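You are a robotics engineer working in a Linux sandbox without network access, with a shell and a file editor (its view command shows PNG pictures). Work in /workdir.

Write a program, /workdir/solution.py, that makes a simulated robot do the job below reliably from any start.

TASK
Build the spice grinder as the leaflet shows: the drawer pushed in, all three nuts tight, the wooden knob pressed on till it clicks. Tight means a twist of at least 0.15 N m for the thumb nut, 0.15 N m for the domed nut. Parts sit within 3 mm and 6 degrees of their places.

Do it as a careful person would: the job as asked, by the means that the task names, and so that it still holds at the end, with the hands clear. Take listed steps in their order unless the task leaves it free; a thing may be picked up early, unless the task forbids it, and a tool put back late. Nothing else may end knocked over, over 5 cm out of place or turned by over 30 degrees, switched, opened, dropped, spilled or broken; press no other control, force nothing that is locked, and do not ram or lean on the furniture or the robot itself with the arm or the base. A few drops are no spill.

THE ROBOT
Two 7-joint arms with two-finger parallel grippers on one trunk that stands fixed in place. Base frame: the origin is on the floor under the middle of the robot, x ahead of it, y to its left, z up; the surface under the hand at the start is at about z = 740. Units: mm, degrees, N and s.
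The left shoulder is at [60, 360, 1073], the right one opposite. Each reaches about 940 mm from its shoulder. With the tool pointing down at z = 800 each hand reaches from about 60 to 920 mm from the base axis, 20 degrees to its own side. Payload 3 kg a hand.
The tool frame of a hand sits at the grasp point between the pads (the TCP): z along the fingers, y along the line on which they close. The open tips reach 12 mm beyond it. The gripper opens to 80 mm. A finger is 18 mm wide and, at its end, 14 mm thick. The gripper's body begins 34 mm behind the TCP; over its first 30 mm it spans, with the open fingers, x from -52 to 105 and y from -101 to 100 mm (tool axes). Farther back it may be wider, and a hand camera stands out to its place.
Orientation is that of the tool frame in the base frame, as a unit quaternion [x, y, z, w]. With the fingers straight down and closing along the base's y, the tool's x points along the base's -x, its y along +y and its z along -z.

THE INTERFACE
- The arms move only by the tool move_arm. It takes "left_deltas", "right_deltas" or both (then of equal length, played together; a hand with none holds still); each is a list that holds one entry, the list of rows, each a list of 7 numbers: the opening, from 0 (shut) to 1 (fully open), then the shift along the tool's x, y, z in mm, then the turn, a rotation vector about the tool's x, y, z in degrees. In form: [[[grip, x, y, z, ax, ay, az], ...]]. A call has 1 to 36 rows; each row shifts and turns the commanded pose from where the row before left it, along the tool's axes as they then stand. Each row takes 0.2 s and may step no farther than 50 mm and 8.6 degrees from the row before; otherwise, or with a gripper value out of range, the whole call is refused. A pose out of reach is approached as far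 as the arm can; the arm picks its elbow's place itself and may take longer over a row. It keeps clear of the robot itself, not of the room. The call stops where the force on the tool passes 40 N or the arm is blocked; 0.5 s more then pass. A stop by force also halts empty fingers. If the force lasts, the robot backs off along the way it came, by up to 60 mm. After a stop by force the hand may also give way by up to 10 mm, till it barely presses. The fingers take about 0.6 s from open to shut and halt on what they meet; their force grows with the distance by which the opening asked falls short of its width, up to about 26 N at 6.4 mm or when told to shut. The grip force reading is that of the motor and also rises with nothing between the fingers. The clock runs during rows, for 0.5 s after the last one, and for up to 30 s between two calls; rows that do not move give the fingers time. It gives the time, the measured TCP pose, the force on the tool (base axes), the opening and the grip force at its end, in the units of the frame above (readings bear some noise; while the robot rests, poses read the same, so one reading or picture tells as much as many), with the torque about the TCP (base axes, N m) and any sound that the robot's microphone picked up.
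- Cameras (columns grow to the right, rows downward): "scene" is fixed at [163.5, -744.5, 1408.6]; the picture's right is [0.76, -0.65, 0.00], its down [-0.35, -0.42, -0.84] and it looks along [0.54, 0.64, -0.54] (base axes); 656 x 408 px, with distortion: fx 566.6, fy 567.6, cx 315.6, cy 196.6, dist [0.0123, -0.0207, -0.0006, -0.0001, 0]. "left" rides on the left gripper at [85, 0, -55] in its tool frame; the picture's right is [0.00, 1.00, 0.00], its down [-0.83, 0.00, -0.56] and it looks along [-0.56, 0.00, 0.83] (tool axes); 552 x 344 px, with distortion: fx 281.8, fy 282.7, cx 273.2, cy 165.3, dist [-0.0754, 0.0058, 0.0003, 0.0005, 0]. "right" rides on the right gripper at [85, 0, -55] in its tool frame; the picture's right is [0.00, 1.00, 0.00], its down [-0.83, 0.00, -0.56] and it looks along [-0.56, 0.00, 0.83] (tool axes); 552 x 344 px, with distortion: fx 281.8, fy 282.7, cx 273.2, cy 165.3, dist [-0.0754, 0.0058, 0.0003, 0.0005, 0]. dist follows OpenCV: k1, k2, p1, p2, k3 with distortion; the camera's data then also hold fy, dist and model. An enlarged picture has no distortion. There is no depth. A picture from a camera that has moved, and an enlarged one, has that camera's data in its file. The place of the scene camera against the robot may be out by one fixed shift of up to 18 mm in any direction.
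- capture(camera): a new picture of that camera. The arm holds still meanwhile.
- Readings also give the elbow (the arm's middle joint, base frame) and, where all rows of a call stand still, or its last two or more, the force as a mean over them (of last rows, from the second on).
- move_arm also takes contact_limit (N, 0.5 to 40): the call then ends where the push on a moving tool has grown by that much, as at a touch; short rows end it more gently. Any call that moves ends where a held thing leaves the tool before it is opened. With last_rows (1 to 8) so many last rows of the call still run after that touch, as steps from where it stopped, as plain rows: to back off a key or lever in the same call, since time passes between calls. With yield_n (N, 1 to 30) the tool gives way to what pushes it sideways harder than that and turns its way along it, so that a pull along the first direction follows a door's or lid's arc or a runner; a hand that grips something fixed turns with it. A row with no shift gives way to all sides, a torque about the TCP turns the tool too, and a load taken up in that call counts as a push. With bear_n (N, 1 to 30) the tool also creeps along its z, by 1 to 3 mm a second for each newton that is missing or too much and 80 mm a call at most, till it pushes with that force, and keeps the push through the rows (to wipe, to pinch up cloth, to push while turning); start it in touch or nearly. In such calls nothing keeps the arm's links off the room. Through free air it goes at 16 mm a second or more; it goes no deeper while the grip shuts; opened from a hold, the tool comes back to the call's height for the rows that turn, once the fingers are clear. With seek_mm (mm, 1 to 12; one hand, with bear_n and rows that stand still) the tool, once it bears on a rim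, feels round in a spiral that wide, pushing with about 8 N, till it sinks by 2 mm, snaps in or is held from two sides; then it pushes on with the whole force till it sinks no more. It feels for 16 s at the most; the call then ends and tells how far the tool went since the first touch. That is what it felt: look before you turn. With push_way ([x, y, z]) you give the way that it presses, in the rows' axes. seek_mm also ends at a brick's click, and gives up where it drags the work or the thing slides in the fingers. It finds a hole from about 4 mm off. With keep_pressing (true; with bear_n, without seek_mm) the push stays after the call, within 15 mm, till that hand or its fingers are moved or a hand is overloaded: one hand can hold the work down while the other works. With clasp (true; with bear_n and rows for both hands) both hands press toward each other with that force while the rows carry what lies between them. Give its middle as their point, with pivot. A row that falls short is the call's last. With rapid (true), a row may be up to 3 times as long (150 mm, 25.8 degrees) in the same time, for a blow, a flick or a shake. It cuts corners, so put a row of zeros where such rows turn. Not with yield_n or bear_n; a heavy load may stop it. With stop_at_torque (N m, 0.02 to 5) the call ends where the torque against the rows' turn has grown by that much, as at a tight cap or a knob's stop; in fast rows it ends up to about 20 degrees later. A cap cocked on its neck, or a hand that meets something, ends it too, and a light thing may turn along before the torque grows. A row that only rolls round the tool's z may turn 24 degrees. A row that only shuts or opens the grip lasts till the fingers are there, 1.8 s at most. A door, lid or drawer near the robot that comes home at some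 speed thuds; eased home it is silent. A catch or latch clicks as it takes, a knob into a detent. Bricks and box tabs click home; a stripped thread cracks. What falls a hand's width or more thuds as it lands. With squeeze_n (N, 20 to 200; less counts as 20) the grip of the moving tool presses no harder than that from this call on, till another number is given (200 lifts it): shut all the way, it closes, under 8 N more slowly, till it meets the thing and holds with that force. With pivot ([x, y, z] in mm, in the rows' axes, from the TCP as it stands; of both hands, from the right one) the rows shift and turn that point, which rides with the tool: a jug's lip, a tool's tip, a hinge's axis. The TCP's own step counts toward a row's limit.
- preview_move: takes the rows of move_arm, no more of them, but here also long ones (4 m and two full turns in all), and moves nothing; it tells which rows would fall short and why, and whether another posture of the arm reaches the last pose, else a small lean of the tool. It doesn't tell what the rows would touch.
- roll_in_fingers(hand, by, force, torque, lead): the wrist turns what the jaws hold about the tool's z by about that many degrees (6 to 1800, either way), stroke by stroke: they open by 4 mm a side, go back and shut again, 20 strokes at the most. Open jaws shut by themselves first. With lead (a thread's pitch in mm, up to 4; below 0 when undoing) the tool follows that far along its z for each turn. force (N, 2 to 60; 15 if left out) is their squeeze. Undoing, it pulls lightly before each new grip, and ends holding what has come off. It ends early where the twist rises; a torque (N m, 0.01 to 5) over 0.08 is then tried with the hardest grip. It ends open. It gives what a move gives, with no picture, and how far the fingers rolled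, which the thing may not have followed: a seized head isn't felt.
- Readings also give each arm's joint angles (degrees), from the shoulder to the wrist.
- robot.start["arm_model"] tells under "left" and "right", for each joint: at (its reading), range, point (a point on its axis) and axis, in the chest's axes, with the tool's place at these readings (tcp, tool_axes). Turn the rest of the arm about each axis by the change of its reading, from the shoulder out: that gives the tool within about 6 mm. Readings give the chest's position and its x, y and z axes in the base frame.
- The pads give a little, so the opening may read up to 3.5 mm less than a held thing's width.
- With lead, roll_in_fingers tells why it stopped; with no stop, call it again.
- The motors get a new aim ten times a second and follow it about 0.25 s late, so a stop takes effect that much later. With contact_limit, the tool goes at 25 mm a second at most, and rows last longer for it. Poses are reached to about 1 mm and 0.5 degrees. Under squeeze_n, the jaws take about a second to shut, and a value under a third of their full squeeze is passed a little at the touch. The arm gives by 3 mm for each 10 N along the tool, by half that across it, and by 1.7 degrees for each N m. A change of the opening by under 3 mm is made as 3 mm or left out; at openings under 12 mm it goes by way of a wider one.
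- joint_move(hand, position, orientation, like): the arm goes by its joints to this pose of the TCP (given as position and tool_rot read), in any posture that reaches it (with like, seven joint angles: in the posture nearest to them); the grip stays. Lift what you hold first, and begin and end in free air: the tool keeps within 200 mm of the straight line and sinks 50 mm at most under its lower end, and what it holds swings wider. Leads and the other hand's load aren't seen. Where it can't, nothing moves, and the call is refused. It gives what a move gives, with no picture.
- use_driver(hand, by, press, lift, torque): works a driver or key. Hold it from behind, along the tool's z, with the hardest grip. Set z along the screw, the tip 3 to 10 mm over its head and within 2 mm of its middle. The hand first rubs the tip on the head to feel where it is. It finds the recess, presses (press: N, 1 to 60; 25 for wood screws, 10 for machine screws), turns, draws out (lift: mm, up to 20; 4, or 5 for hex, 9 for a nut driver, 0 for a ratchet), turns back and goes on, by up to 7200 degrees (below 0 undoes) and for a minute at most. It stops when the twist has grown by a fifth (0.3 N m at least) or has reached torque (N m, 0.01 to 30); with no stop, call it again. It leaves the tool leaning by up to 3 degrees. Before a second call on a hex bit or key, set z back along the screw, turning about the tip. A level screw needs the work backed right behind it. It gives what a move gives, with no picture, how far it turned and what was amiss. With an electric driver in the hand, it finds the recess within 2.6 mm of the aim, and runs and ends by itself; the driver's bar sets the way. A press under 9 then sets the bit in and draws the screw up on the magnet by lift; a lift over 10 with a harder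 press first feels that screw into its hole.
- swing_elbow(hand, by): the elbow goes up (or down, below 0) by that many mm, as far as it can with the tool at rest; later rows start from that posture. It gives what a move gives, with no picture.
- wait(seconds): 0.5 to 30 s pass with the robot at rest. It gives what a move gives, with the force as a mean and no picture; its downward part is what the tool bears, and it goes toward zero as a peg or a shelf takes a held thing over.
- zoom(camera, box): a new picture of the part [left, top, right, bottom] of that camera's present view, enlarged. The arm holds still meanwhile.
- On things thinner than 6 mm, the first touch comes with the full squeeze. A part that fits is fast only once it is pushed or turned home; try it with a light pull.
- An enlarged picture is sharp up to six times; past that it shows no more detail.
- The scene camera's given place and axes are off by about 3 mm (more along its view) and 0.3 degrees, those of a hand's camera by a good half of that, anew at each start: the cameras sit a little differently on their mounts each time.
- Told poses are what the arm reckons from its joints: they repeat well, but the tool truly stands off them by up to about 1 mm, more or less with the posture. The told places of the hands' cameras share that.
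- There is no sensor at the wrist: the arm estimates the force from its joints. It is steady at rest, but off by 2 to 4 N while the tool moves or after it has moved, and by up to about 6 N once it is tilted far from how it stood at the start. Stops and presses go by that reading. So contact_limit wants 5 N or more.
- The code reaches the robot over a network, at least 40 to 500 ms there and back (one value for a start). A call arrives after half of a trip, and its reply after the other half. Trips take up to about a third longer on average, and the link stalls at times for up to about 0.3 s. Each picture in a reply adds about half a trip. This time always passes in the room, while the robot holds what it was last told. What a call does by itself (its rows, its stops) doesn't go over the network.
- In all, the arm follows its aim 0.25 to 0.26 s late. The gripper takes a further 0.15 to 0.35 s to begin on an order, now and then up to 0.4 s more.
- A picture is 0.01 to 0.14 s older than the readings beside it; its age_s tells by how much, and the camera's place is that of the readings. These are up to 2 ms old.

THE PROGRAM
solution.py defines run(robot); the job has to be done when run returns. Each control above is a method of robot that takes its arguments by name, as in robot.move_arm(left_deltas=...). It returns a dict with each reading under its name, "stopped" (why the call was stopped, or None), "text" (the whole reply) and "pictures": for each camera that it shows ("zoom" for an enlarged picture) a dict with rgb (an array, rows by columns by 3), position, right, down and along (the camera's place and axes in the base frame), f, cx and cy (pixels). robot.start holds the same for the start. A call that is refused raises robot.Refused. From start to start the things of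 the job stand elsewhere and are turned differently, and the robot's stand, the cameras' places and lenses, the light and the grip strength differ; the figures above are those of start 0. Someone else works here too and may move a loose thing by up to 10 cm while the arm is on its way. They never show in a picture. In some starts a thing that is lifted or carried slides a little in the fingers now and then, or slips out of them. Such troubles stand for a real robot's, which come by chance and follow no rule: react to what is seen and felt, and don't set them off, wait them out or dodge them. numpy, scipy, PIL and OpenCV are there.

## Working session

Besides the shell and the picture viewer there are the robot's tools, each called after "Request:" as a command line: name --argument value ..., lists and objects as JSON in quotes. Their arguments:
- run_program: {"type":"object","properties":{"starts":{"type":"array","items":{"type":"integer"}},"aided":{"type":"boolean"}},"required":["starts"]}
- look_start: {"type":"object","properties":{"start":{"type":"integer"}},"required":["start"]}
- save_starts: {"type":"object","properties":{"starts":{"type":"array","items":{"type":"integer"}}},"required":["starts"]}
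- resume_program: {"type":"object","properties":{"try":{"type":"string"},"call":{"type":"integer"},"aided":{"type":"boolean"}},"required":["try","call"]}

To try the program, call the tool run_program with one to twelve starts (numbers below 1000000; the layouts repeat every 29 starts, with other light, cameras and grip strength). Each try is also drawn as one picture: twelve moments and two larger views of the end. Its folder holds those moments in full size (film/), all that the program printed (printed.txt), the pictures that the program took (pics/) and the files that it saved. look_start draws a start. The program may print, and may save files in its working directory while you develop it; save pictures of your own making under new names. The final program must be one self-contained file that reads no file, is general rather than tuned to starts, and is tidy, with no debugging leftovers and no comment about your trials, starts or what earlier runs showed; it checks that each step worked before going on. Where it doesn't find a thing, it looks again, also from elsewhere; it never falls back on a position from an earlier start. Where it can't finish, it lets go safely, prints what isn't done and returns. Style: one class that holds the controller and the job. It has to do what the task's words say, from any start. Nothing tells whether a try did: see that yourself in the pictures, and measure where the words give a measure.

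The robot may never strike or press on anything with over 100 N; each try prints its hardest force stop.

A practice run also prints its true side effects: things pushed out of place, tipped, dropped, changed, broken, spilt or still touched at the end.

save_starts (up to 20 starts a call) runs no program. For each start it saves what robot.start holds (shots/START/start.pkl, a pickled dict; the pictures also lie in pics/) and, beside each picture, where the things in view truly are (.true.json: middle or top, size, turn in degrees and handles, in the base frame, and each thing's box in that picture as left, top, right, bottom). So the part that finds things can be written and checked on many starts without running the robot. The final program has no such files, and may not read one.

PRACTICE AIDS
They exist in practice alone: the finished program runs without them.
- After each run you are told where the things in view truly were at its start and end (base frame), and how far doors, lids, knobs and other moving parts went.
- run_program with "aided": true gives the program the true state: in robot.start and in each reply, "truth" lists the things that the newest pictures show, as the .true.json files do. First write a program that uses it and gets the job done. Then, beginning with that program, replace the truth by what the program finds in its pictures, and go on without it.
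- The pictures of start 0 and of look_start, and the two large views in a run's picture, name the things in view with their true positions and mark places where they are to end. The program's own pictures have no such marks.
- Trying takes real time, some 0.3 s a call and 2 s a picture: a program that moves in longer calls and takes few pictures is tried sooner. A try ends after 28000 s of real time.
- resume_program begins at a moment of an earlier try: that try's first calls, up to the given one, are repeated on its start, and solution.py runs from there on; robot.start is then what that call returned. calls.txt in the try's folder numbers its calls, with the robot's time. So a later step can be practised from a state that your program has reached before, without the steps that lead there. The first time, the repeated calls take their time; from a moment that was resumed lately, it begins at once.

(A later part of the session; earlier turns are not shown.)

```bash
cd /workdir && sed -n 1,450p src/70_job.py
```

```text
    def check_neighbours(self, name, view):
        """Stop if something that should show near a part is gone from its place."""
        for other in self.loose:
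            if norm(self.loose[other][:2, 3] - self.loose[name][:2, 3]) < 170:
                solids = placed(SOLIDS[other], self.loose[other])
                colour = main_colour(solids)
                points = np.vstack([surface_points(s, 2) for s in solids if s["colour"] == colour])
                votes = colour_votes([view], colour, points, self.solids())
                if len(votes) > 0.15 * len(points) and votes.mean() < 0.15:
                    raise RuntimeError(f"the {other} has been moved")

    # ------------------------------------------------------------ taking and putting down

    def pick(self, name, hand, way):
        self.make_way(hand, *HANDS)
        self.opening[hand] = way["opening"]
        before = self.loose[name] @ way["taken"] @ shift(z=-45)
        self.wanted, self.approach = name, (hand, self.loose[name] @ way["taken"])
        self.travel(hand, at_height(before, HIGH))
        self.check_neighbours(name, self.look(hand))
        self.travel(hand, before, floor=0)
        self.relocate(name, self.look_at(hand, name))
        grasp = self.loose[name] @ way["taken"]
        self.close_in(hand, grasp)
        self.set_opening(hand, 0)
        if not way["least"] < self.gap(hand) < way["width"] + min(4.0, way["width"] / 2):
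            self.set_opening(hand, way["opening"])
            self.withdraw(hand, 45)
            raise RuntimeError(f"the fingers missed the {name}")
        self.load = dict(hand=hand, name=name, grasp=way["grasp"], width=self.gap(hand), stops=0)
        if name != "case":
            self.move(hand, raised(self.tool(hand), 18), step=6)

    def let_go(self):
        """Open the fingers and draw them back; returns where the part was left."""
        hand, name = self.load["hand"], self.load["name"]
        pose = self.pose_of(name)
        self.set_opening(hand, self.gap(hand) + 9)
        self.load, self.loose[name] = None, pose
        self.withdraw(hand, 45)
        return pose

    def put_down(self, goal):
        """Set the part in hand on the table; one that is not upright may roll or topple."""
        hand, name = self.load["hand"], self.load["name"]
        self.travel(hand, raised(goal, 18) @ self.load["grasp"], floor=0)
        depth = 2 if self.check_load() else 18
        self.settle(hand, raised(goal, 12) @ self.load["grasp"])
        tips = lowest(finger_solids(self.gap(hand) + 9), [goal @ self.load["grasp"]])[0]
        self.move(hand, raised(goal, max(-depth, 0.5 - tips)) @ self.load["grasp"], step=3, contact_limit=6)
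        left = self.let_go()
        if tilt_of(goal) < 1:
            self.loose[name] = on_table(*left[:2, 3], yaw_of(left))
        else:
            self.loose[name] = settled(name, goal)
            self.review(name)

    def slide_case(self, goal):
        """The case is too heavy to hang from its rim, so it is drawn over the table."""
        hand = self.load["hand"]
        grasp = self.load["grasp"] = inv(self.loose["case"]) @ self.tool(hand)
        path = [pose @ grasp for pose in [self.loose["case"], *table_path(self.loose["case"], goal, 6, 2.5)]]
        arrived = self.follow(hand, [raised(pose, 5) for pose in path] + [raised(path[-1], 2), path[-1]])
        self.let_go()
        self.check_case(hand, slewed=True)
        if not arrived:
            raise RuntimeError("the case was held up on its way")

    def push_case(self, hand, push, goal):
        """With parts on it the case has no rim to hold, so open fingers push it by a wall."""
        self.make_way(hand, *HANDS)
        self.opening[hand] = 80.0
        self.approach = hand, self.loose["case"] @ push
        self.travel(hand, self.loose["case"] @ push @ shift(z=-45))
        self.close_in(hand, self.loose["case"] @ push)
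        way = (goal - self.loose["case"])[:2, 3]
        self.move(hand, shift(*10 * way / norm(way)) @ goal @ push, step=5, contact_limit=30)
        self.loose["case"] = on_table(*(self.tool(hand) @ inv(push))[:2, 3], yaw_of(goal))
        self.withdraw(hand, 45)
        self.stand_by(hand)
        self.survey()

    def drag(self, name, hand, touch, way):
        """Press on a part with shut fingers, and draw it over the table."""
        self.make_way(hand, *HANDS)
        self.opening[hand], self.wanted, self.approach = 0.0, name, (hand, touch)
        self.travel(hand, raised(touch, 20))
        self.move(hand, raised(touch, -3), step=3, contact_limit=6)
        start = self.tool(hand)
        self.bear_down(hand, [start] * 3 + between(start, shift(*way) @ start, 5), 7)
        self.move(hand, raised(self.tool(hand), 40), step=10)
        self.set_opening(hand, 80)
        self.loose[name] = shift(*way) @ self.loose[name]
        self.review(name)

    # ------------------------------------------------------------ thinking ahead

    def kept_free(self, case, lane):
        """The room that is needed to bring the case to a pose, and to work on it there."""
        rooms = placed([CASE_ROOM, *DRAWER_ROOM] if lane else [CASE_ROOM], case)
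        return rooms + [room for pose in table_path(self.loose["case"], case, 25, 12)
                        for room in placed([SLIDING_ROOM], pose)]

    def free_places(self, name, case, lying=False):
        """Spots where a part is handy and in no one's way, each as poses with their costs."""
        own, points = cloud(name), self.points(name)
        middle = (own[:, :2].min(axis=0) + own[:, :2].max(axis=0)) / 2
        radius = norm(own[:, :2] - middle, axis=1).max()
        if lying:
            radius = max(radius, np.ptp(own[:, 2]) / 2) + 15
        spots = np.array([(x, y, TABLE_Z + np.ptp(own[:, 2]))
                          for x in range(440, 741, 20) for y in range(-440, 441, 20)])
        gaps = [cKDTree(points[points[:, 2] > TABLE_Z + z, :2]).query(spots[:, :2])[0] - margin
                for z, margin in ((-5, 25), (35, 45))]
        gaps += [distance_to(room, carry(inv(room["frame"]), spots))
                 for room in self.kept_free(case, "drawer" not in self.fitted)]
        free = np.min(gaps, axis=0) - radius
        costs = (norm(spots - self.pose_of(name)[:3, 3], axis=1) / 80 + np.abs(spots[:, 1]) / 200
                 + np.maximum(0, 35 - free) / 6)
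        yaws = (-45, 0, 45, 135, 180, 225)
        if is_round(name) or name == "drawer":
            yaws = range(0, 360, 30) if is_round(name) else range(-135, -44, 30)
        chosen = []
        for k in np.argsort(costs):
            if free[k] > 0 and all(norm(spots[k] - spots[other]) > 60 for other in chosen):
                chosen.append(k)
        return [[(on_table(*spots[k, :2], yaw) @ shift(*-middle), costs[k]) for yaw in yaws]
                for k in chosen]

    def covered(self, name):
        """Whether another part lies on a part; where the crank overlaps one, it is the crank."""
        lifted = raised(self.loose[name], 7)
        points = self.points(name, *self.fitted, "case", "rest")
        return name != "crank" and clearances(SOLIDS[name], [lifted], points)[0] < -0.5

    def neighbour(self, name):
        """The nearest small part beside a given one."""
        own = cKDTree(carry(self.loose[name], cloud(name)))
        gaps = {other: own.query(carry(pose, cloud(other)))[0].min()
                for other, pose in self.loose.items() if other in SEATS and other != name}
        if min(gaps.values(), default=np.inf) > 90:
            raise RuntimeError(f"the {name} is out of reach")
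        return min(gaps, key=gaps.get)

    @contextlib.contextmanager
    def imagined(self):
        """Moves that are thought out in here leave the known places as they were."""
        saved = dict(self.loose), dict(self.fitted)
        try:
            yield
        finally:
            self.loose, self.fitted = saved

    def seats(self, name):
        """The poses in the case's frame in which a part may be fitted."""
        if name == "crank":
            return self.crank_seats()
        seat = levelled(self.fitted["crank"] @ shift(THROW, 0, 8)) if name == "knob" else SEATS[name][0]
        if name == "drawer":
            return [seat @ shift(y=-48)]
        return [seat @ turn(z=yaw) for yaw in range(0, 360, 15 if is_round(name) else 180)]

    def plan_fitting(self, name):
        return self.plan(name, [(self.loose["case"] @ seat, 0) for seat in self.seats(name)], "fit")

    def places_aside(self, name, case):
        return [place for spot in self.free_places(name, case)[:8] for place in spot]

    def places_to_fit_from(self, name, case):
        places = []
        for spot in self.free_places(name, case):
            for group in [spot] if is_round(name) else [[place] for place in spot]:
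                with self.imagined():
                    self.loose[name] = group[0][0]
                    places += group if self.plan_fitting(name) else []
            if len(places) >= 5 * len(spot):
                break
        return places

    def places_to_lie(self, name, case, tilts):
        """Places to let a tipped part go at. One that stays tipped is best taken by its top."""
        places = []
        for spot, tilt in itertools.product(self.free_places(name, case, True)[:5], tilts):
            lie = resting(name, tilt)
            rest = tilt_of(settled(name, lie))
            for place, cost in spot:
                top = carry(place, (120, 0, 0)) - case[:3, 3]
                awkward = 5 + rest / 12 + 3 * place[0, 0] + max(0, 230 - norm(top)) / 8
                places.append((place @ lie, cost + abs(tilt - rest) / 4 + awkward * (rest > 1)))
        return places

    def think_move(self, name, places, case, may_clear=True):
        """Moves that bring a part to one of places(name, case), after what hems it in.

        A tipped part that cannot be stood up there is stood up part way, or else brought nearer.
        """
        moves, pose = [], self.loose[name]
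        for _ in range(3 if may_clear else 1):
            choice = self.plan(name, places(name, case), "move")
            for tilts, purpose in ((better_tilts(name, pose), "move"), ([tilt_of(pose)], "fetch")
                                   ) if is_round(name) and is_tipped(pose) else ():
                choice = choice or self.plan(name, self.places_to_lie(name, case, tilts), purpose)
            if choice:
                self.loose[name] = settled(name, choice[2])
                return moves + [(name, *choice)]
            if may_clear:
                moves += self.think_move(self.neighbour(name), self.places_aside, case, False)
        raise RuntimeError(f"the {name} cannot be taken")

    def think_slide(self, station):
        """Moves that bring the case to a station, changing the hold where one won't do."""
        path, moves = [self.loose["case"], *table_path(self.loose["case"], station, 25, 8)], []
        while len(path) > 1:
            points, options = self.points("case"), []
            for _, takers in self.takers("case", holds("case", path[0], "move")):
                for cost, hand, way in takers:
                    costs = self.strain(hand, [p @ way["taken"] for p in path], way["opening"], points)
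                    count = np.argmax(np.append(costs, np.inf))
                    options.append((cost + costs[:count].max(initial=0) - 30 * count, count, hand, way))
            _, count, hand, way = min(options, key=lambda option: option[0], default=[0] * 4)
            if count < 2 or len(moves) > 2:
                raise RuntimeError("the case cannot be brought there")
            path = path[count - 1:]
            self.loose["case"] = path[0]
            moves.append(("case", hand, way, path[0]))
        return moves

    def think_push(self, station):
        """The move that pushes the case straight to a station."""
        case = on_table(*self.loose["case"][:2, 3], yaw_of(station))
        x, y, _ = carry(inv(case), station[:3, 3])
        side = round(np.degrees(np.arctan2(y, x))) % 360
        pushes = [turn(z=side) @ shift(-WALLS[side] - 4, 0, height) @ DOWN @ turn(y=-lean) @ shift(9, 0, -12)
                  for lean, height in ((32, 30), (48, 55))]
        costs = 0
        for pose in [case, *table_path(case, station, 40, 90)]:
            self.loose["case"] = pose
            costs = np.maximum(costs, [self.strain(hand, [pose @ push for push in pushes], 80, self.points())
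                                       for hand in HANDS])
        if costs.min() == np.inf:
            raise RuntimeError("the case cannot be pushed there")
        hand, push = np.unravel_index(costs.argmin(), costs.shape)
        return [("case", HANDS[hand], pushes[push], station)]

    def think_drag(self, name):
        """The hand, its pose and the way for dragging a part to where it can be taken."""
        pose, points = self.loose[name], self.points(name)
        own, others = carry(pose, cloud(name)), cKDTree(points[points[:, 2] < TABLE_Z + 50, :2])
        top = shift(*own[np.argmin(norm(own - own.mean(axis=0) - 30 * UP, axis=1))])
        touches = [top @ turn(z=heading) @ DOWN @ turn(y=lean) @ shift(9 * np.sign(lean), 0, -12)
                   for heading in range(0, 360, 30) for lean in (-20, 20, 40, 55)]
        for length, angle in itertools.product(range(50, 201, 50), range(0, 360, 30)):
            way = carry(turn(z=angle), (length, 0, 0))
            steps = np.linspace(0, way, length // 10 + 1)
            if others.query((own + steps[1:, None])[..., :2])[0].min() < 4 or (own + way)[:, 0].min() < 390:
                continue
            costs = np.array([sum(self.strain(hand, [shift(*step) @ touch for touch in touches], 0, points)
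                                  for step in steps[::5]) for hand in HANDS])
            with self.imagined(), contextlib.suppress(RuntimeError):
                self.loose[name] = shift(*way) @ pose
                if costs.min() < np.inf and self.think_fitting(name):
                    hand, touch = np.unravel_index(costs.argmin(), costs.shape)
                    return HANDS[hand], touches[touch], way
        raise RuntimeError(f"the {name} is out of reach")

    def think_fitting(self, name):
        """The moves that make a part ready to be fitted, and the plan for fitting it."""
        moves = []
        for _ in range(6):
            choice = self.plan_fitting(name)
            if choice:
                return moves, choice
            moves += self.think_move(name, self.places_to_fit_from, self.loose["case"])
        raise RuntimeError(f"no hold was found for the {name}")

    def carry_out(self, moves):
        """Make moves, up to one whose outcome calls for a new plan."""
        for name, hand, way, goal in moves:
            if name == "case" and self.fitted:
                self.push_case(hand, way, goal)
                return
            self.pick(name, hand, way)
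            (self.slide_case if name == "case" else self.put_down)(goal)
            if tilt_of(goal) > 1:
                return

    def make_ready(self, name):
        """Bring a part to where it can be fitted from; returns the hand, hold and seat for that."""
        for _ in range(9):
            try:
                with self.imagined():
                    moves, (hand, way, goal) = self.think_fitting(name)
            except RuntimeError:
                self.set_free(name)
                continue
            if not moves:
                return hand, way, inv(self.loose["case"]) @ goal
            self.carry_out(moves)
        raise RuntimeError(f"the {name} cannot be made ready")

    def set_free(self, name):
        """Where no hand can get round a part, move the case away from it, or else drag the part."""
        try:
            moves = self.think_station()
        except RuntimeError:
            self.drag(name, *self.think_drag(name))
        else:
            self.carry_out(moves)

    def take(self, name):
        """Pick a part up in a hold that can fit it; returns the seat that it is to go to."""
        hand, way, seat = self.make_ready(name)
        self.pick(name, hand, way)
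        return seat

    def in_the_way(self, case):
        """The things that would hinder bringing the case to a pose, or the work there.

        A case that is pushed straight may pass close by parts.
        """
        names, drawer = [], self.loose.keys() & {"drawer"}
        for lane, group in ((False, drawer), (bool(drawer), self.loose.keys() - {"case", "drawer"})):
            points = {name: carry(self.loose[name], cloud(name)[::9]) for name in group}
            owners = np.repeat(list(points), [len(own) for own in points.values()])
            points = np.vstack([np.zeros((0, 3)), *points.values()])
            slack = 17 * np.isin(owners, list(SEATS))[:, None] if self.fitted else 7 * (case is self.loose["case"])
            for room in self.kept_free(case, lane):
                names += owners[inside(room, carry(inv(room["frame"]), points), slack)].tolist()
        return sorted(set(names))

    def stations(self):
        """Poses for the case, handiest first, each with the parts that lie in its way."""
        now = self.loose["case"]
        if self.fitted:
            poses = [on_table(*carry(now @ turn(z=side), (way, 0, 0))[:2], yaw_of(now))
                     for side in WALLS for way in range(60, 221, 40)]
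            poses = [pose for pose in poses if 490 < pose[0, 3] < 730 and abs(pose[1, 3]) < 220]
        else:
            poses = [on_table(x, y, yaw) for x, y, yaw in itertools.product(
                range(560, 701, 20), range(-80, 101, 20), range(-195, 16, 15))]
        if 550 < now[0, 3] < 710 and abs(now[1, 3]) < 110 and now[1, 0] < 0.4:
            poses.append(now)
        options = []
        for pose in poses:
            names = self.in_the_way(pose)
            if not {"leaflet", "rest"} & set(names):
                cost = (7 * len(names) + 10 * (pose is not now) + norm(pose[:2, 3] - now[:2, 3]) / 80
                        + norm(pose[:2, 3] - (610, 0)) / 20 + abs(wrap(yaw_of(pose) + 90)) / 100
                        + abs(wrap(yaw_of(pose) - yaw_of(now))) / 60)
                options.append((cost, pose, names))
        tried = []
        for _, pose, names in sorted(options, key=lambda option: option[0]):
            if all(norm((inv(pose) @ other - np.eye(4)) @ (0, 80, 0, 1)) > 35 for other in tried):
                tried.append(pose)
                yield pose, names

    def rehearse(self):
        """Think the building through; returns the first part that could not be fitted."""
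        for name in [name for name in SEATS if name not in self.fitted]:
            try:
                self.think_fitting(name)
            except RuntimeError:
                return name
            self.fitted[name] = SEATS[name][0]
            del self.loose[name]
        return None

    def think_station(self):
        """Moves that bring the case where the hands can work, and parts where they can get them."""
        for station, first in itertools.islice(self.stations(), 40):
            while len(set(first)) == len(first):
                with self.imagined():
                    try:
                        moves = [move for name in first
                                 for move in self.think_move(name, self.places_aside, station)]
                        if station is not self.loose["case"]:
                            moves += (self.think_push if self.fitted else self.think_slide)(station)
                    except RuntimeError:
                        break
                    first.append(self.rehearse())
                if first[-1] is None:
                    return moves
        raise RuntimeError("there is no room to work on the case")

    # ------------------------------------------------------------ the steps

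    def station_case(self):
        for _ in range(8):
            moves = self.think_station()
            if not moves:
                return
            self.carry_out(moves)

    def check_case(self, hand, slewed=False):
        """Measure the case from where a hand is, which may have slewed it; returns the view."""
        view, case, grip = self.look(hand), self.loose["case"], shift(*self.tool(hand)[:3, 3])
        guesses = [grip @ turn(z=angle) @ inv(grip) @ on_table(*case[:2, 3], yaw_of(case))
                   for angle in (sorted(range(-18, 19, 3), key=abs) if slewed else (0,))]
        case = self.measure("case", [view], (2, 2, 1, 0.25, 0.25, 1), 6 + 3 * slewed, guesses)
        if case is None:
            raise RuntimeError("the case is not where it was")
        self.loose["case"] = case
        return view

    def check_hold(self):
        """Stop if the part in hand has shifted; it is then taken to hang lower than it did."""
        if not self.check_load():
            self.load["grasp"] = self.load["grasp"] @ shift(z=-12)
            raise RuntimeError(f"the {self.load['name']} has shifted in the fingers")

    def aim(self, name, seat):
        """Measure the case and the part in hand; returns the pose the part is to reach."""
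        hand = self.load["hand"]
        view = self.check_case(hand)
        self.check_hold()
        goal = self.loose["case"] @ seat
        if name in GUIDES:
            guide, point = GUIDES[name]
            if name == "knob" and not self.find_crank([view, self.look_at(hand, guide)]):
                raise RuntimeError("the crank is not seen")
            close = self.look(hand, carry(self.pose_of(guide) @ shift(*point), SURROUNDINGS))
            pose = self.measure(guide, [view, close], (0.4, 0.4, 0.5, 0.3, 0.3, 0.5), 3)
            goal[:2, 3] = carry(self.pose_of(guide) if pose is None else pose, point)[:2]
        return goal

    def bear_down(self, hand, poses, force, **options):
        """Move through poses while pressing straight down."""
        down = [float(value) for value in -self.tool(hand)[2, :3]]
        self.follow(hand, poses, bear_n=force, push_way=down, **options)

    def lower(self, name, seat, slack):
        """Lower the part in hand on to its seat, until it is no more than slack above it."""
        hand, entry = self.load["hand"], SEATS[name][1] - seat[2, 3]
        top = self.points(*self.loose.keys() - {"case"}, name)[:, 2].max() - TABLE_Z - seat[2, 3]
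        goal = self.loose["case"] @ seat
        self.travel(hand, raised(goal, max(top, entry) + 12) @ self.load["grasp"], floor=0)
        if top > entry + 10:
            goal = self.aim(name, seat)
            self.settle(hand, raised(goal, top + 8) @ self.load["grasp"])

        def left():
            return self.pose_of(name)[2, 3] - goal[2, 3]

        def astray():
            return norm(self.pose_of(name)[:2, 3] - goal[:2, 3]) > 4

        # The knob would tip in the fingers if it were dragged about, so it is set down anew.
        for x, y in PECKS if name == "knob" else [(0, 0)] * 3:
            for _ in range(3):
                self.move(hand, raised(goal, entry + 8) @ self.load["grasp"], step=10)
```

```bash
cd /workdir && sed -n 450,900p src/70_job.py; cat devhooks.py; cat e1.py; cat ed.py
```

```text
                self.move(hand, raised(goal, entry + 8) @ self.load["grasp"], step=10)
                goal = self.aim(name, seat)
                if not astray():
                    break
            grasp = self.load["grasp"] @ shift(x, y)
            self.settle(hand, raised(goal, entry + 2.5) @ grasp)
            depth = 6 if name == "knob" else 2
            if self.move(hand, raised(goal, -depth) @ grasp, step=3, contact_limit=6) and name == "knob":
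                raise RuntimeError("the knob has not met its pin")
            for options in ({}, dict(seek_mm=4)):
                if left() > slack and name != "knob":
                    self.bear_down(hand, [self.tool(hand)] * 4, 9, **options)
                    self.check_load()
            if left() <= slack and astray():
                self.check_case(hand, slewed=True)
                goal = self.loose["case"] @ seat
            if left() <= slack and not astray():
                return goal
            self.move(hand, raised(self.tool(hand), max(0, entry + 8 - left())), step=5)
        raise RuntimeError(f"the {name} does not go on")

    def find_crank(self, views):
        """Measure the crank on its shaft, where it swings freely and droops until it is clamped."""
        clamped = "domed nut" in self.fitted and self.seated("domed nut", SEATS["domed nut"][0])
        hub = self.loose["case"] @ SEATS["crank"][0] @ turn(z=yaw_of(self.fitted["crank"]))
        droops = [shift(20) @ turn(y=angle) @ shift(-20) for angle in ((2.5, 0) if clamped else (13, 7, 1))]
        arm, others = list(itertools.product(range(25, 97, 3), (-5, 0, 5), (8,))), self.solids("crank")

        def redness(yaw):
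            votes = colour_votes(views, "red", carry(hub @ turn(z=yaw) @ droops[0], arm), others)
            return (votes - 0.4).sum() - abs(yaw) / 10

        from_above = views[0]["tool"][2, 2] < -0.8
        likeliest = max(range(-180, 180, 3), key=redness) if from_above else 0
        guesses = [hub @ turn(z=likeliest + yaw) @ droop
                   for yaw in ((0, -3, 3) if from_above else (0, -3, 3, -6, 6, -9, 9)) for droop in droops]
        spread = (1, 1, 0.7, 0.8, 0.8, 2) if clamped else (0.6, 0.6, 1.5, 1, 1, 2)
        pose = self.measure("crank", views, spread, 7, guesses, least=0.33 if from_above else 0.15)
        if pose is not None:
            self.fitted["crank"] = inv(self.loose["case"]) @ pose
            if "knob" in self.fitted:
                self.fitted["knob"] = self.seats("knob")[0]
        return pose is not None

    def sighted(self, hand, name, slewed=False):
        """Measure the case and a part on it; tells whether the part was seen."""
        view, close = self.check_case(hand, slewed), self.look_at(hand, name)
        if name == "crank":
            return self.find_crank([view, close])
        pose = self.measure(name, [close], (0.6, 0.6, 3, 1, 1, 2), 7)
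        if pose is not None:
            self.fitted[name] = inv(self.loose["case"]) @ pose
        return pose is not None

    def seated(self, name, seat, tolerance=2.5):
        error = inv(seat) @ self.fitted[name]
        play = 2 * (name in GUIDES)
        return max(abs(error[2, 3]), norm(error[:2, 3]) - play, tilt_of(error) / 2) < tolerance

    def confirm(self, hand, name, seat):
        """See that a part sits as it should when just put on; if not, it no longer counts as fitted."""
        seat, tolerance = raised(seat, PROUD.get(name, 0)), 5.5 if name in PROUD else 2.5
        self.fitted[name] = seat
        seen = self.sighted(hand, name, slewed=True)
        if not (seen and self.seated(name, seat, 8 if name == "crank" else tolerance)):
            pose = self.loose["case"] @ self.fitted.pop(name)
            self.loose.update({name: pose} if seen else {})
            raise RuntimeError(f"the {name} is not seated")
        if name not in ("bridge", "crank"):
            self.fitted[name] = seat

    def leave(self, name, seat):
        """Let go of the part in hand, and see that it stays in its seat."""
        hand = self.load["hand"]
        self.let_go()
        del self.loose[name]
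        self.confirm(hand, name, seat)

    def search_seat(self, name):
        """Look whether a part that got away has dropped into its seat."""
        seat = self.fitted[name] = self.seats(name)[0]
        poses = [shift(z=SEATS[name][1] - seat[2, 3] + 30) @ turn(z=a) @ DOWN for a in range(0, 360, 30)]
        try:
            hand, _ = self.reach_for(name, poses, 80, back=40)
        finally:
            pose = self.fitted.pop(name)
        self.confirm(hand, name, seat @ turn(z=yaw_of(inv(seat) @ pose)))
        if name == "crank":
            self.loose[name] = self.loose["case"] @ self.fitted.pop(name)

    def fit_part(self, name):
        if name not in self.fitted:
            seat = self.take(name)
            self.lower(name, seat, PROUD.get(name, 0) + 3.5)
            self.leave(name, self.seats(name)[0] if name == "knob" else seat)

    def fit_drawer(self):
        (hand, way, _), seat = self.make_ready("drawer"), SEATS["drawer"][0]
        self.make_way(hand, *HANDS)
        self.travel(hand, self.loose["case"] @ seat @ shift(0, 20, 150) @ way["grasp"])
        self.check_case(hand)
        self.pick("drawer", hand, way)
        self.travel(hand, self.loose["case"] @ seat @ shift(0, -122, 10) @ self.load["grasp"], floor=0)
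        for side, rise in itertools.product((1, -1), (1.2, 2.4, 0.2)):
            self.check_hold()
            goal = self.loose["case"] @ raised(seat, rise)
            self.insert_drawer(goal, side)
            if (inv(goal) @ self.pose_of("drawer"))[1, 3] > -47:
                self.let_go()
                self.fitted["drawer"] = inv(self.loose["case"]) @ self.loose.pop("drawer")
                return
            self.move(hand, goal @ shift(y=-114) @ self.load["grasp"], step=5)
        raise RuntimeError("the drawer does not go in")

    def insert_drawer(self, goal, side):
        """Put one back corner into the opening, lean it on the wall, and swing the other one in."""
        hand, grasp, corner = self.load["hand"], self.load["grasp"], shift(41.5 * side, 62)
        stops = [goal @ shift(x * side, y, z) @ corner @ turn(z=yaw * side) @ inv(corner) @ grasp
                 for x, y, z, yaw in DRAWER_ENTRY]
        self.settle(hand, stops[0])
        path = [pose for a, b in zip(stops, stops[1:]) for pose in between(a, b, 2)]
        if self.follow(hand, path, contact_limit=12):
            self.move(hand, goal @ shift(y=-39) @ grasp, step=4, contact_limit=12, yield_n=3)

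    def reach_for(self, name, poses, opening, hands=HANDS, twist=0, back=45):
        """Bring the handiest hand before one of some poses given in a fitted part's frame."""
        frame, points, options = levelled(self.pose_of(name)), self.points(name), []
        for hand in hands:
            costs = self.strain(hand, [frame @ pose for pose in poses], opening, points, twist)
            way = norm(self.tool(hand)[:3, 3] - frame[:3, 3]) / 100
            options.append((costs.min() + way, hand, np.argmin(costs)))
        cost, hand, best = min(options)
        if cost == np.inf:
            raise RuntimeError(f"the {name} is out of reach")
        self.make_way(hand, *hands)
        self.opening[hand] = 80.0 if opening == 0 else opening
        self.approach = hand, frame @ poses[best]
        self.travel(hand, frame @ poses[best] @ shift(z=-back), floor=0)
        self.sighted(hand, name)
        pose = levelled(self.pose_of(name)) @ poses[best]
        if norm((pose - frame @ poses[best])[:3, 3]) > 20:
            raise RuntimeError(f"the {name} is not where it was")
        self.opening[hand] = opening
        return hand, pose

    def close_in(self, hand, pose):
        """Go the last stretch to a pose along the tool, feeling for anything in the way."""
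        self.settle(hand, pose @ shift(z=-38))
        if not self.move(hand, pose, step=5, contact_limit=10):
            self.withdraw(hand, 45)
            raise RuntimeError(f"the {hand} hand met something")
        self.settle(hand, pose)

    def push_drawer(self):
        seat, touch = SEATS["drawer"][0], shift(0, -72, 30) @ turn(z=90) @ DOWN
        hand, before = self.reach_for("drawer", [shift(y=-18) @ touch], 0, back=140)
        home = self.loose["case"] @ seat @ touch
        self.move(hand, raised(before, 38))
        self.close_in(hand, before)
        self.move(hand, home @ shift(x=-6), step=3, contact_limit=8)
        self.fitted["drawer"] = seat @ shift(y=min(0, -(inv(home) @ self.tool(hand))[0, 3]))
        self.move(hand, self.tool(hand) @ shift(x=12), step=6)
        self.opening[hand] = 80.0
        self.travel(hand, home @ shift(-40, 0, -140), floor=0)
        if not (self.sighted(hand, "drawer") and self.seated("drawer", seat)):
            raise RuntimeError("the drawer is not home")

    def touch(self, name, point):
        """Set shut fingers on a point of a fitted part; returns the hand."""
        poses = [shift(*point) @ turn(z=a) @ DOWN @ shift(z=-15) for a in range(0, 360, 15)]
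        hand, over = self.reach_for(name, poses, 0)
        self.stay(hand)
        self.move(hand, over @ shift(z=-3), step=10)
        self.settle(hand, over)
        self.move(hand, over @ shift(z=15), step=2, contact_limit=6)
        return hand

    def stand_off(self, hand, name):
        """Lift shut fingers off a part; tells whether it is seen then."""
        self.withdraw(hand, 50)
        self.set_opening(hand, 80)
        return self.sighted(hand, name)

    def press_bridge(self):
        """The bridge may wedge on its posts: bear on its ends in turn, the higher one first."""
        seat, bridge = SEATS["bridge"][0], self.fitted["bridge"]
        for side in np.array([1, -1] * 3) * (1 if bridge[2, 0] > 0 else -1):
            if carry(self.fitted["bridge"], [(-60, 0, 0), (60, 0, 0)])[:, 2].max() < seat[2, 3] + 2:
                break
            hand = self.touch("bridge", (38 * side, 0, 8))
            self.bear_down(hand, [self.tool(hand)] * 6, 12)
            self.stand_off(hand, "bridge")
        if abs(self.fitted["bridge"][2, 3] - seat[2, 3]) > 2.5:
            raise RuntimeError("the bridge does not come down")
        self.fitted["bridge"] = seat

    def reach_round(self, name, hands=HANDS, twist=0):
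        """Put an open hand round a round part that is on the grinder; returns the hand."""
        height, width, _ = ROUND_HOLDS[name]
        poses = [shift(z=height + 2) @ turn(z=a) @ DOWN for a in range(0, 360, 15)]
        hand, grasp = self.reach_for(name, poses, width + 12, hands, twist)
        self.close_in(hand, grasp)
        return hand

    def unwind(self, hand, room):
        """Roll the tool until the arm's last joint has some room to both of its ends."""
        low, high = self.arms[hand]["range"][6]
        for _ in range(3):
            wrist = self.reading[hand + "_joint angles"][6]
            angle = np.clip(wrist, low + room, high - room) - wrist
            if abs(angle) > 10:
                self.move(hand, self.tool(hand) @ turn(z=angle * wrist_sense(self.arms[hand])))

    def roll(self, hand, degrees):
        """Spin a nut down lightly, until the twist rises or it has gone so far."""
        reply = dict(stopped=None)
        while degrees > 60 and not reply["stopped"]:
            reply = self.call("roll_in_fingers", hand=hand, by=min(degrees, 1800), force=15,
                              torque=0.2, lead=1.0)
            degrees -= max(reply["fingers rolled"], 300)
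        self.opening[hand] = self.gap(hand)
        self.unwind(hand, 85)

    def wring(self, hand):
        """Turn a nut with the hardest grip. It is tight once its corners push the jaws apart."""
        middle, opening = self.tool(hand), self.opening[hand]
        for _ in range(4):
            self.move(hand, middle @ turn(z=-45))
            self.set_opening(hand, 0)
            gaps = []
            for _ in range(10):
                self.move(hand, self.tool(hand) @ turn(z=9))
                gaps.append(self.gap(hand))
                if gaps[-1] < opening / 2:
                    raise RuntimeError("the nut has rolled out of the fingers")
            self.set_opening(hand, opening)
            tight = np.max(gaps - np.minimum.accumulate(gaps)) > 0.55
            if tight:
                break
        self.move(hand, middle)
        return tight

    def tighten(self, name, hands=HANDS, turns=None):
        """Turn a nut tight, or just run it down by some turns."""
        hand, tight = self.reach_round(name, hands, twist=50), False
        for _ in range(1 if turns else 4):
            self.roll(hand, 360 * (turns or 9))
            tight = not turns and self.wring(hand)
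            if tight:
                break
        self.withdraw(hand, 45)
        self.fitted[name] = shift(z=SEATS[name][0][2, 3] - self.fitted[name][2, 3]) @ self.fitted[name]
        seen = self.sighted(hand, name, slewed=True)
        if not turns and not (tight and seen and self.seated(name, SEATS[name][0])):
            raise RuntimeError(f"the {name} is not tight")

    def crank_seats(self):
        """Seats in which one hand can hold the crank still while the other turns its nut."""
        case, points, options = self.loose["case"], self.points("crank"), []
        nut = [case @ shift(z=180) @ turn(z=a) @ DOWN for a in range(0, 360, 60)]
        for holder, turner, side in (("left", "right", 1), ("right", "left", -1)):
            yaws = np.arange(100, 171, 10)
            seats = [SEATS["crank"][0] @ turn(z=side * yaw - yaw_of(case)) for yaw in yaws]
            costs = self.strain(holder, [case @ seat @ CRANK_FORK for seat in seats], 30, points)
            costs += self.strain(turner, nut, 36, points).min() + np.abs(yaws - 130) / 10
            options += [(cost, seat) for cost, seat in zip(costs, seats) if cost < np.inf]
        return [seat for _, seat in sorted(options, key=lambda option: option[0])[:4]]

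    def fit_crank(self):
        """Put the crank on the shaft, and twist it until it sinks over the square."""
        seat = self.take("crank")
        hand = self.load["hand"]
        goal = self.lower("crank", seat, 11.5)
        for angles in (range(0, 50, 2), range(48, -50, -2), range(-48, 1, 2)):
            start = self.tool(hand) @ turn(z=-angles[0])
            self.bear_down(hand, [start @ turn(z=angle) for angle in angles], 5)
        if self.pose_of("crank")[2, 3] > goal[2, 3] + 3.5:
            raise RuntimeError("the crank does not sink over the square")
        self.leave("crank", seat)

    def tighten_domed_nut(self):
        """One hand keeps the crank from turning while the other turns the nut."""
        holder = HANDS[int(self.pose_of("crank")[1, 0] < 0)]
        turner, = set(HANDS) - {holder}
        self.stand_by(*HANDS)
        fork = shift(z=SEATS["crank"][0][2, 3] - self.fitted["crank"][2, 3]) @ CRANK_FORK
        self.close_in(*self.reach_for("crank", [fork], 40, [holder]))
< truncated lines 288-290 >
...]))
        self.stand_by(turner)
        self.set_opening(holder, 40)
        self.withdraw(holder, 60)
        self.stand_by(holder)

    def swing_crank(self, tolerance):
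        """By its nut, turn the shaft until the crank points as the leaflet shows.

        The jaws line the nut up with its flats, so later grips keep to those of the first.
        """
        for _ in range(7):
            poses = [shift(z=26) @ turn(z=self.flats + a) @ DOWN for a in range(0, 360, 30)]
            twist = min(70, abs(yaw_of(self.fitted["crank"])))
            hand, grasp = self.reach_for("crank", poses, 37, twist=twist)
            angle = np.clip(-yaw_of(self.fitted["crank"]), -70, 70)
            if abs(angle) < tolerance:
                return
            self.close_in(hand, grasp)
            self.set_opening(hand, 0)
            self.move(hand, self.tool(hand) @ turn(z=-angle))
            self.set_opening(hand, 37)
            self.withdraw(hand, 45)
            self.fitted["crank"] = turn(z=angle) @ self.fitted["crank"]
            if not self.sighted(hand, "crank"):
                raise RuntimeError("the crank is not seen")
            self.flats = heading_of(inv(self.pose_of("crank")) @ self.tool(hand))
        if abs(yaw_of(self.fitted["crank"])) > tolerance + 1:
            raise RuntimeError("the crank does not point the right way")

    def right_shaft(self):
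        """Pressing the knob tips the shaft. Nudge it over by its nut, and ease it back upright."""
        poses = [shift(z=26) @ turn(z=a) @ DOWN for a in (90, 270)]
        hand, around = self.reach_for("crank", poses, 37)
        self.close_in(hand, around)
        self.move(hand, shift(*-15 * self.pose_of("crank")[:2, 0]) @ around, step=2, contact_limit=6)
        self.move(hand, around, step=1)
        self.withdraw(hand, 45)
        if not self.sighted(hand, "crank"):
            raise RuntimeError("the crank is not seen")

    def fit_knob(self):
        """Set the knob on its pin, and bear on it with shut fingers until it clicks."""
        self.clicked &= "knob" in self.fitted
        self.fit_part("knob")
        hand = self.touch("knob", (0, 0, 37))
        for force in (14, 22, 30):
            if not self.clicked:
                self.bear_down(hand, [self.tool(hand)] * 8, force)
        if not self.clicked:
            self.move(hand, self.tool(hand) @ shift(z=18), step=0.6)
        self.stand_off(hand, "crank")
        seen = self.sighted(hand, "knob")
        if not (seen or self.clicked):
            del self.fitted["knob"]
        if not (seen and self.clicked and self.seated("knob", self.seats("knob")[0], 4)):
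            raise RuntimeError("the knob has not clicked on")

    def steps(self):
        step = functools.partial
        first, second = "first thumb nut", "second thumb nut"
        return [
            ("find", self.survey),
            ("case", self.station_case),
            ("drawer", self.fit_drawer),
            ("push", self.push_drawer),
            *[(name, step(self.fit_part, name)) for name in ("ring", "shaft", "hopper", "bridge")],
            ("seat bridge", self.press_bridge),
            (first, step(self.fit_part, first)),
            ("run down", step(self.tighten, first, turns=5.4)),
            (second, step(self.fit_part, second)),
            ("tighten second", step(self.tighten, second)),
            ("tighten first", step(self.tighten, first)),
            *[(name, step(self.fit_part, name)) for name in ("bushing", "collar")],
            ("crank", self.fit_crank),
            ("domed nut", step(self.fit_part, "domed nut")),
            ("tighten domed", self.tighten_domed_nut),
            ("swing", step(self.swing_crank, 5)),
            ("knob", self.fit_knob),
            ("right shaft", self.right_shaft),
            ("swing back", step(self.swing_crank, 1)),
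        ]

    def clear_hands(self):
        """After trouble: draw both hands back, with what they hold unless that is caught fast."""
        for hand in sorted(HANDS, key=lambda h: -self.tool(h)[2, 3]):
            if self.carried(hand) and self.load["stops"] > 1:
                name = self.load["name"]
                self.let_go()
                del self.loose[name]
            if self.carried(hand):
                self.move(hand, raised(self.tool(hand), 10), step=5)
                continue
            if self.tool(hand)[2, 3] < HIGH - 20:
                self.set_opening(hand, min(80, max(self.gap(hand), self.opening[hand]) + 9))
                self.withdraw(hand, 45)
            self.unwind(hand, 25)
            self.opening[hand] = 80.0
            try:
                self.stand_by(hand)
            except RuntimeError:
                self.escape(hand)

    def free_hands(self):
        """Draw the hands back, and put down what is still in one of them."""
        self.clear_hands()
        if self.load:
            hand, name, grasp = (self.load[key] for key in ("hand", "name", "grasp"))
            places = self.places_aside(name, self.loose["case"])
            if is_round(name) and is_tipped(self.pose_of(name)):
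                places += self.places_to_lie(name, self.loose["case"], TILTS[name])
            if not places:
                raise RuntimeError(f"there is no room for the {name}")
            costs = self.strain(hand, [raised(place, 4) @ grasp for place, _ in places],
                                self.gap(hand) + 9, self.points(name)) + [cost for _, cost in places]
            self.put_down(places[np.argmin(costs)][0])

    def recover(self):
        self.free_hands()
        self.survey()
        if self.wanted in self.loose and self.wanted in TILTS and self.loose[self.wanted][2, 3] < TABLE_Z + 60:
            self.review(self.wanted)

    def attempt(self, label, step):
        for tries in range(8):
            try:
                if tries:
                    self.recover()
                step()
                return True
            except Exception as trouble:
                print(f"{label}: {trouble}")
                self.mishaps += [self.approach] if self.approach else []
                self.approach = None
        return False

    def build(self):
        steps = self.steps()
        while steps and self.attempt(*steps[0]):
            del steps[0]
        for finish in (self.free_hands, *(functools.partial(self.stand_by, hand) for hand in HANDS)):
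                finish()
        print("Not done: " + ", ".join(label for label, _ in steps) if steps else "The grinder is built.")


def run(robot):
    GrinderBuilder(robot).build()
import pickle, time, os, traceback, glob
np.set_printoptions(precision=2, suppress=True, linewidth=200)
LOG = open('log.txt', 'w', buffering=1)
VIEWS = []
def log(*a): LOG.write(" ".join(map(str, a)) + "\n")
_print = print
def print(*a):
    _print(*a); log('!!', *a)
    import sys
    if sys.exc_info()[0] not in (None, RuntimeError): log(traceback.format_exc()[-900:])
def show(P): return 'None' if P is None else f"{P[:3,3].round(2)} y{yaw_of(P):.2f} t{tilt_of(P):.2f}"
_fit = fit_pose; LAST = {}
def fit_pose(*a, **k):
    P, q = _fit(*a, **k); (q > LAST.get('q', -1)) and LAST.update(q=q, P=P); return P, q
_share = colour_share
def colour_share(*a):
    c = _share(*a); LAST['c'] = c; return c
TRUE = {'spice grinder case':'case','grinder drawer':'drawer','grinding ring':'ring','cone shaft':'shaft','copper hopper':'hopper','iron bridge':'bridge','white bushing':'bushing','notched collar':'collar','red crank':'crank','domed nut':'domed nut','wooden knob':'knob','thumb nut':'thumb nut'}
class Dev(GrinderBuilder):
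    n = 0; truth = {}; nv = 0; t0 = time.time()
    def call(self, control, **kw):
        r = super().call(control, **kw); self.n += 1
        seen = {}
        if self.trace is not None:
            h = 'left' if 'left_deltas' in kw else 'right'; self.trace.append(f"{r[h+'_finger_gap']}/{r[h+'_wrist_torque'][2]}")
        for t in r.get('truth') or []: seen.setdefault(TRUE.get(t['name']), []).append(t)
        self.truth.update(seen)
        extra = ' | '.join(l[:200] for l in r['text'].split('\n') if not l.startswith(('left_','right_','chest','clock','left joints','right joints','stops so','stopped')))
        if control not in ('capture', 'zoom'):
            hs = [kw['hand']] if 'hand' in kw else [h for h in HANDS if h + '_deltas' in kw]; h = (hs + ["left"])[0]
            opts = {k: v for k, v in kw.items() if not k.endswith('deltas') and k not in ('hand', 'push_way')}
            if hs and self.loose and len(hs) == 1:
                J = np.array([r[h + '_joint angles']]); M = solve_arm(self.arms[h], [self.tool(h)])[0]; pts = self.obstacles()
                cr, cm = forearm_clearance(self.arms[h], J, pts)[0], forearm_clearance(self.arms[h], M, pts)[0]
                if VERBOSE or cr < 10 or 'leant' in extra: extra += f" ARM real {J[0].round().tolist()} c{cr:.0f} model {M[0].round().tolist()} c{cm:.0f} el {self.drift(h)[0].round().tolist()}"
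            if r['stopped'] or extra or opts or VERBOSE:
                log(f"   #{self.n} {r['clock']:.0f}s {h[0]} {opts} p{r[h+'_position']} F{r[h+'_wrist_force']} gap {r[h+'_finger_gap']} {(r['stopped'] or '')[:90]} {extra}")
        return r
    def look(self, hand, around=None):
        v = super().look(hand, around); self.nv += 1; v['n'] = self.n
        pickle.dump(dict({k: x for k, x in v.items() if k != 'rgb'}, png=cv2.imencode('.png', v['rgb'][..., ::-1])[1], poses={n: self.pose_of(n) for n in self.names()}, truth=dict(self.truth), load=self.load, fitted=dict(self.fitted)), open(f'v{self.n:04}.pkl', 'wb'))
        return v
    def measure(self, name, views, *a, **k):
        LAST.clear(); P0 = self.pose_of(name); P = super().measure(name, views, *a, **k)
        if views:
            Q = LAST['P']; T = self.truth.get('thumb nut' if 'thumb' in name else name); s = ''
            if T:
                size = max(x['high'][2] for x in SOLIDS[name][:2] if x['frame'][2,2] > .9) if name not in ('case', 'crank') else 147 if name == 'case' else 25
                c = carry(Q, (44 * (name == 'crank'), 0, size / 2)); t = min(T, key=lambda t: norm(c - t['centre']))
                s = f"true-err {c - t['centre']} yaw {t['yaw']} tilt {t['tilt']}"
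            d = inv(views[0]['tool'])[:3, :3]
            log(f"  see #{views[-1]['n']} {name}: {'OK' if P is not None else 'FAIL'} q{LAST['q']:.2f} c{LAST['c']:.2f} {show(Q)} moved(tool) {d @ (Q - P0)[:3, 3]} {d @ rotation_of(Q @ inv(P0))} {s}")
        return P
    def settle(self, hand, pose):
        n = self.n; super().settle(hand, pose); e = inv(pose) @ self.tool(hand)
        if self.n - n > 4 or VERBOSE: log(f"  settle {self.n - n} calls err {e[:3,3]} {rotation_of(e)}")
    def pick(self, name, hand, way):
        P = self.loose[name] @ way['taken']; h, lean = heading_and_lean(P)
        log(f" pick {name} {hand} at {P[:3,3].round(0)} heading {h:.0f} lean {lean.round(0)}"); super().pick(name, hand, way); log(f"  gap {self.gap(hand)}")
    def put_down(self, goal): log(f" put down {show(goal)}"); super().put_down(goal)
    def slide_case(self, goal): log(f" slide {show(goal)}"); super().slide_case(goal)
    def push_case(self, hand, push, goal): log(f" push {hand} {show(goal)} {heading_and_lean(goal @ push)}"); super().push_case(hand, push, goal)
    def drag(self, name, hand, touch, way): log(f" drag {name} {hand} {touch[:3,3]} {heading_and_lean(touch)} {way}"); super().drag(name, hand, touch, way)
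    def survey(self):
        v = super().survey(); log(' survey', {n[:6]: (*P[:2, 3].round().tolist(), round(yaw_of(P))) for n, P in self.loose.items()}); return v
    def sighted(self, hand, name, **k):
        ok = super().sighted(hand, name, **k); log(f"  sighted {name} {ok} {show(self.fitted[name])}"); return ok
    def wring(self, hand):
        self.trace = []; ok = super().wring(hand); log('  wring', ok, *self.trace); self.trace = None; return ok
    trace = None
    def recover(self):
        self.mark('RECOVER'); super().recover(); self.mark('RECOVERED')
    def attempt(self, label, step):
        self.mark(label); return super().attempt(label, step)
    STATE = ('opening', 'camera_fix', 'table_colour', 'loose', 'fitted', 'load', 'arms', 'n', 'lens', 'reading', 'clicked', 'flats', 'mishaps', 'wanted')
    def mark(self, label):
        log(f"== {label} (call {self.n}, {self.reading['clock']:.0f} s, real {time.time() - self.t0:.0f})")
        pickle.dump({k: getattr(self, k, None) for k in self.STATE} | dict(reading={k: v for k, v in self.reading.items() if k not in ('pictures', 'truth')}), open(f'state{self.n:04}.pkl', 'wb'))
    def devrun(self, first=None, last=None, retry=True):
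        go = first is None
        for label, step in self.steps():
            go = go or label == first
            if go:
                try:
                    if retry:
                        if not self.attempt(label, step): return self.audit()
                    else: self.mark(label); step()
                except Exception: log(traceback.format_exc()[-900:]); print('FAILED', label); return
                if label == last: break
        if last is None: self.clear_hands(); self.stand_by(*HANDS)
        self.mark('end'); self.audit()
    def audit(self):
        T = self.call('capture', camera='scene').get('truth') or []
        C = [t for t in T if t['name'] == 'spice grinder case']
        if not C: return
        case = on_table(*C[0]['centre'][:2], C[0]['yaw']); out = []
        for t in T:
            n = TRUE.get(t['name'])
            if n and n != 'case':
                c = carry(inv(case), t['centre']); k = n if n != 'thumb nut' else 'first thumb nut' if c[0] > 0 else 'second thumb nut'
                e = c - carry(SEATS[k][0], (44 * (n == 'crank'), 0, t['size'][2] / 2))
                out.append(f"{n[:5]} {e.round(1).tolist()} t{t['tilt']}" + (f" y{wrap(t['yaw'] - C[0]['yaw']):.0f}" if n in ('crank', 'drawer') else ''))
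        log('AUDIT', '; '.join(out))
VERBOSE = False
def resumed(robot, tr, n):
    b = Dev(robot); b.__dict__.update(pickle.load(open(f'/workdir/runs/{tr}/state{n:04}.pkl', 'rb')), reading=dict(b.reading)); return b
def run(robot):
    Dev(robot).devrun()
def run(robot):
    global VERBOSE; VERBOSE=True
    b=Dev(robot); b.survey()
    for name in ('collar','crank','ring','domed nut'):
        with contextlib.suppress(RuntimeError):
            log('before',show(b.loose[name])); b.drag(name,*b.think_drag(name)); log('after',show(b.loose[name]))
    b.stand_by(*HANDS)
class F:
    def __init__(s,name): import glob; s.p=glob.glob(f'/workdir/src/{name}*')[0] if name[0].isdigit() else name; s.s=open(s.p).read()
    def rep(s,a,b):
        assert s.s.count(a)>=1,('missing',a); s.s=s.s.replace(a,b); s.save(); return s
    def cut(s,a,b,new):
        i=s.s.index(a); j=s.s.index(b,i+1) if b else len(s.s); s.s=s.s[:i]+new+s.s[j:]; s.save(); return s
    def save(s): open(s.p,'w').write(s.s)
```

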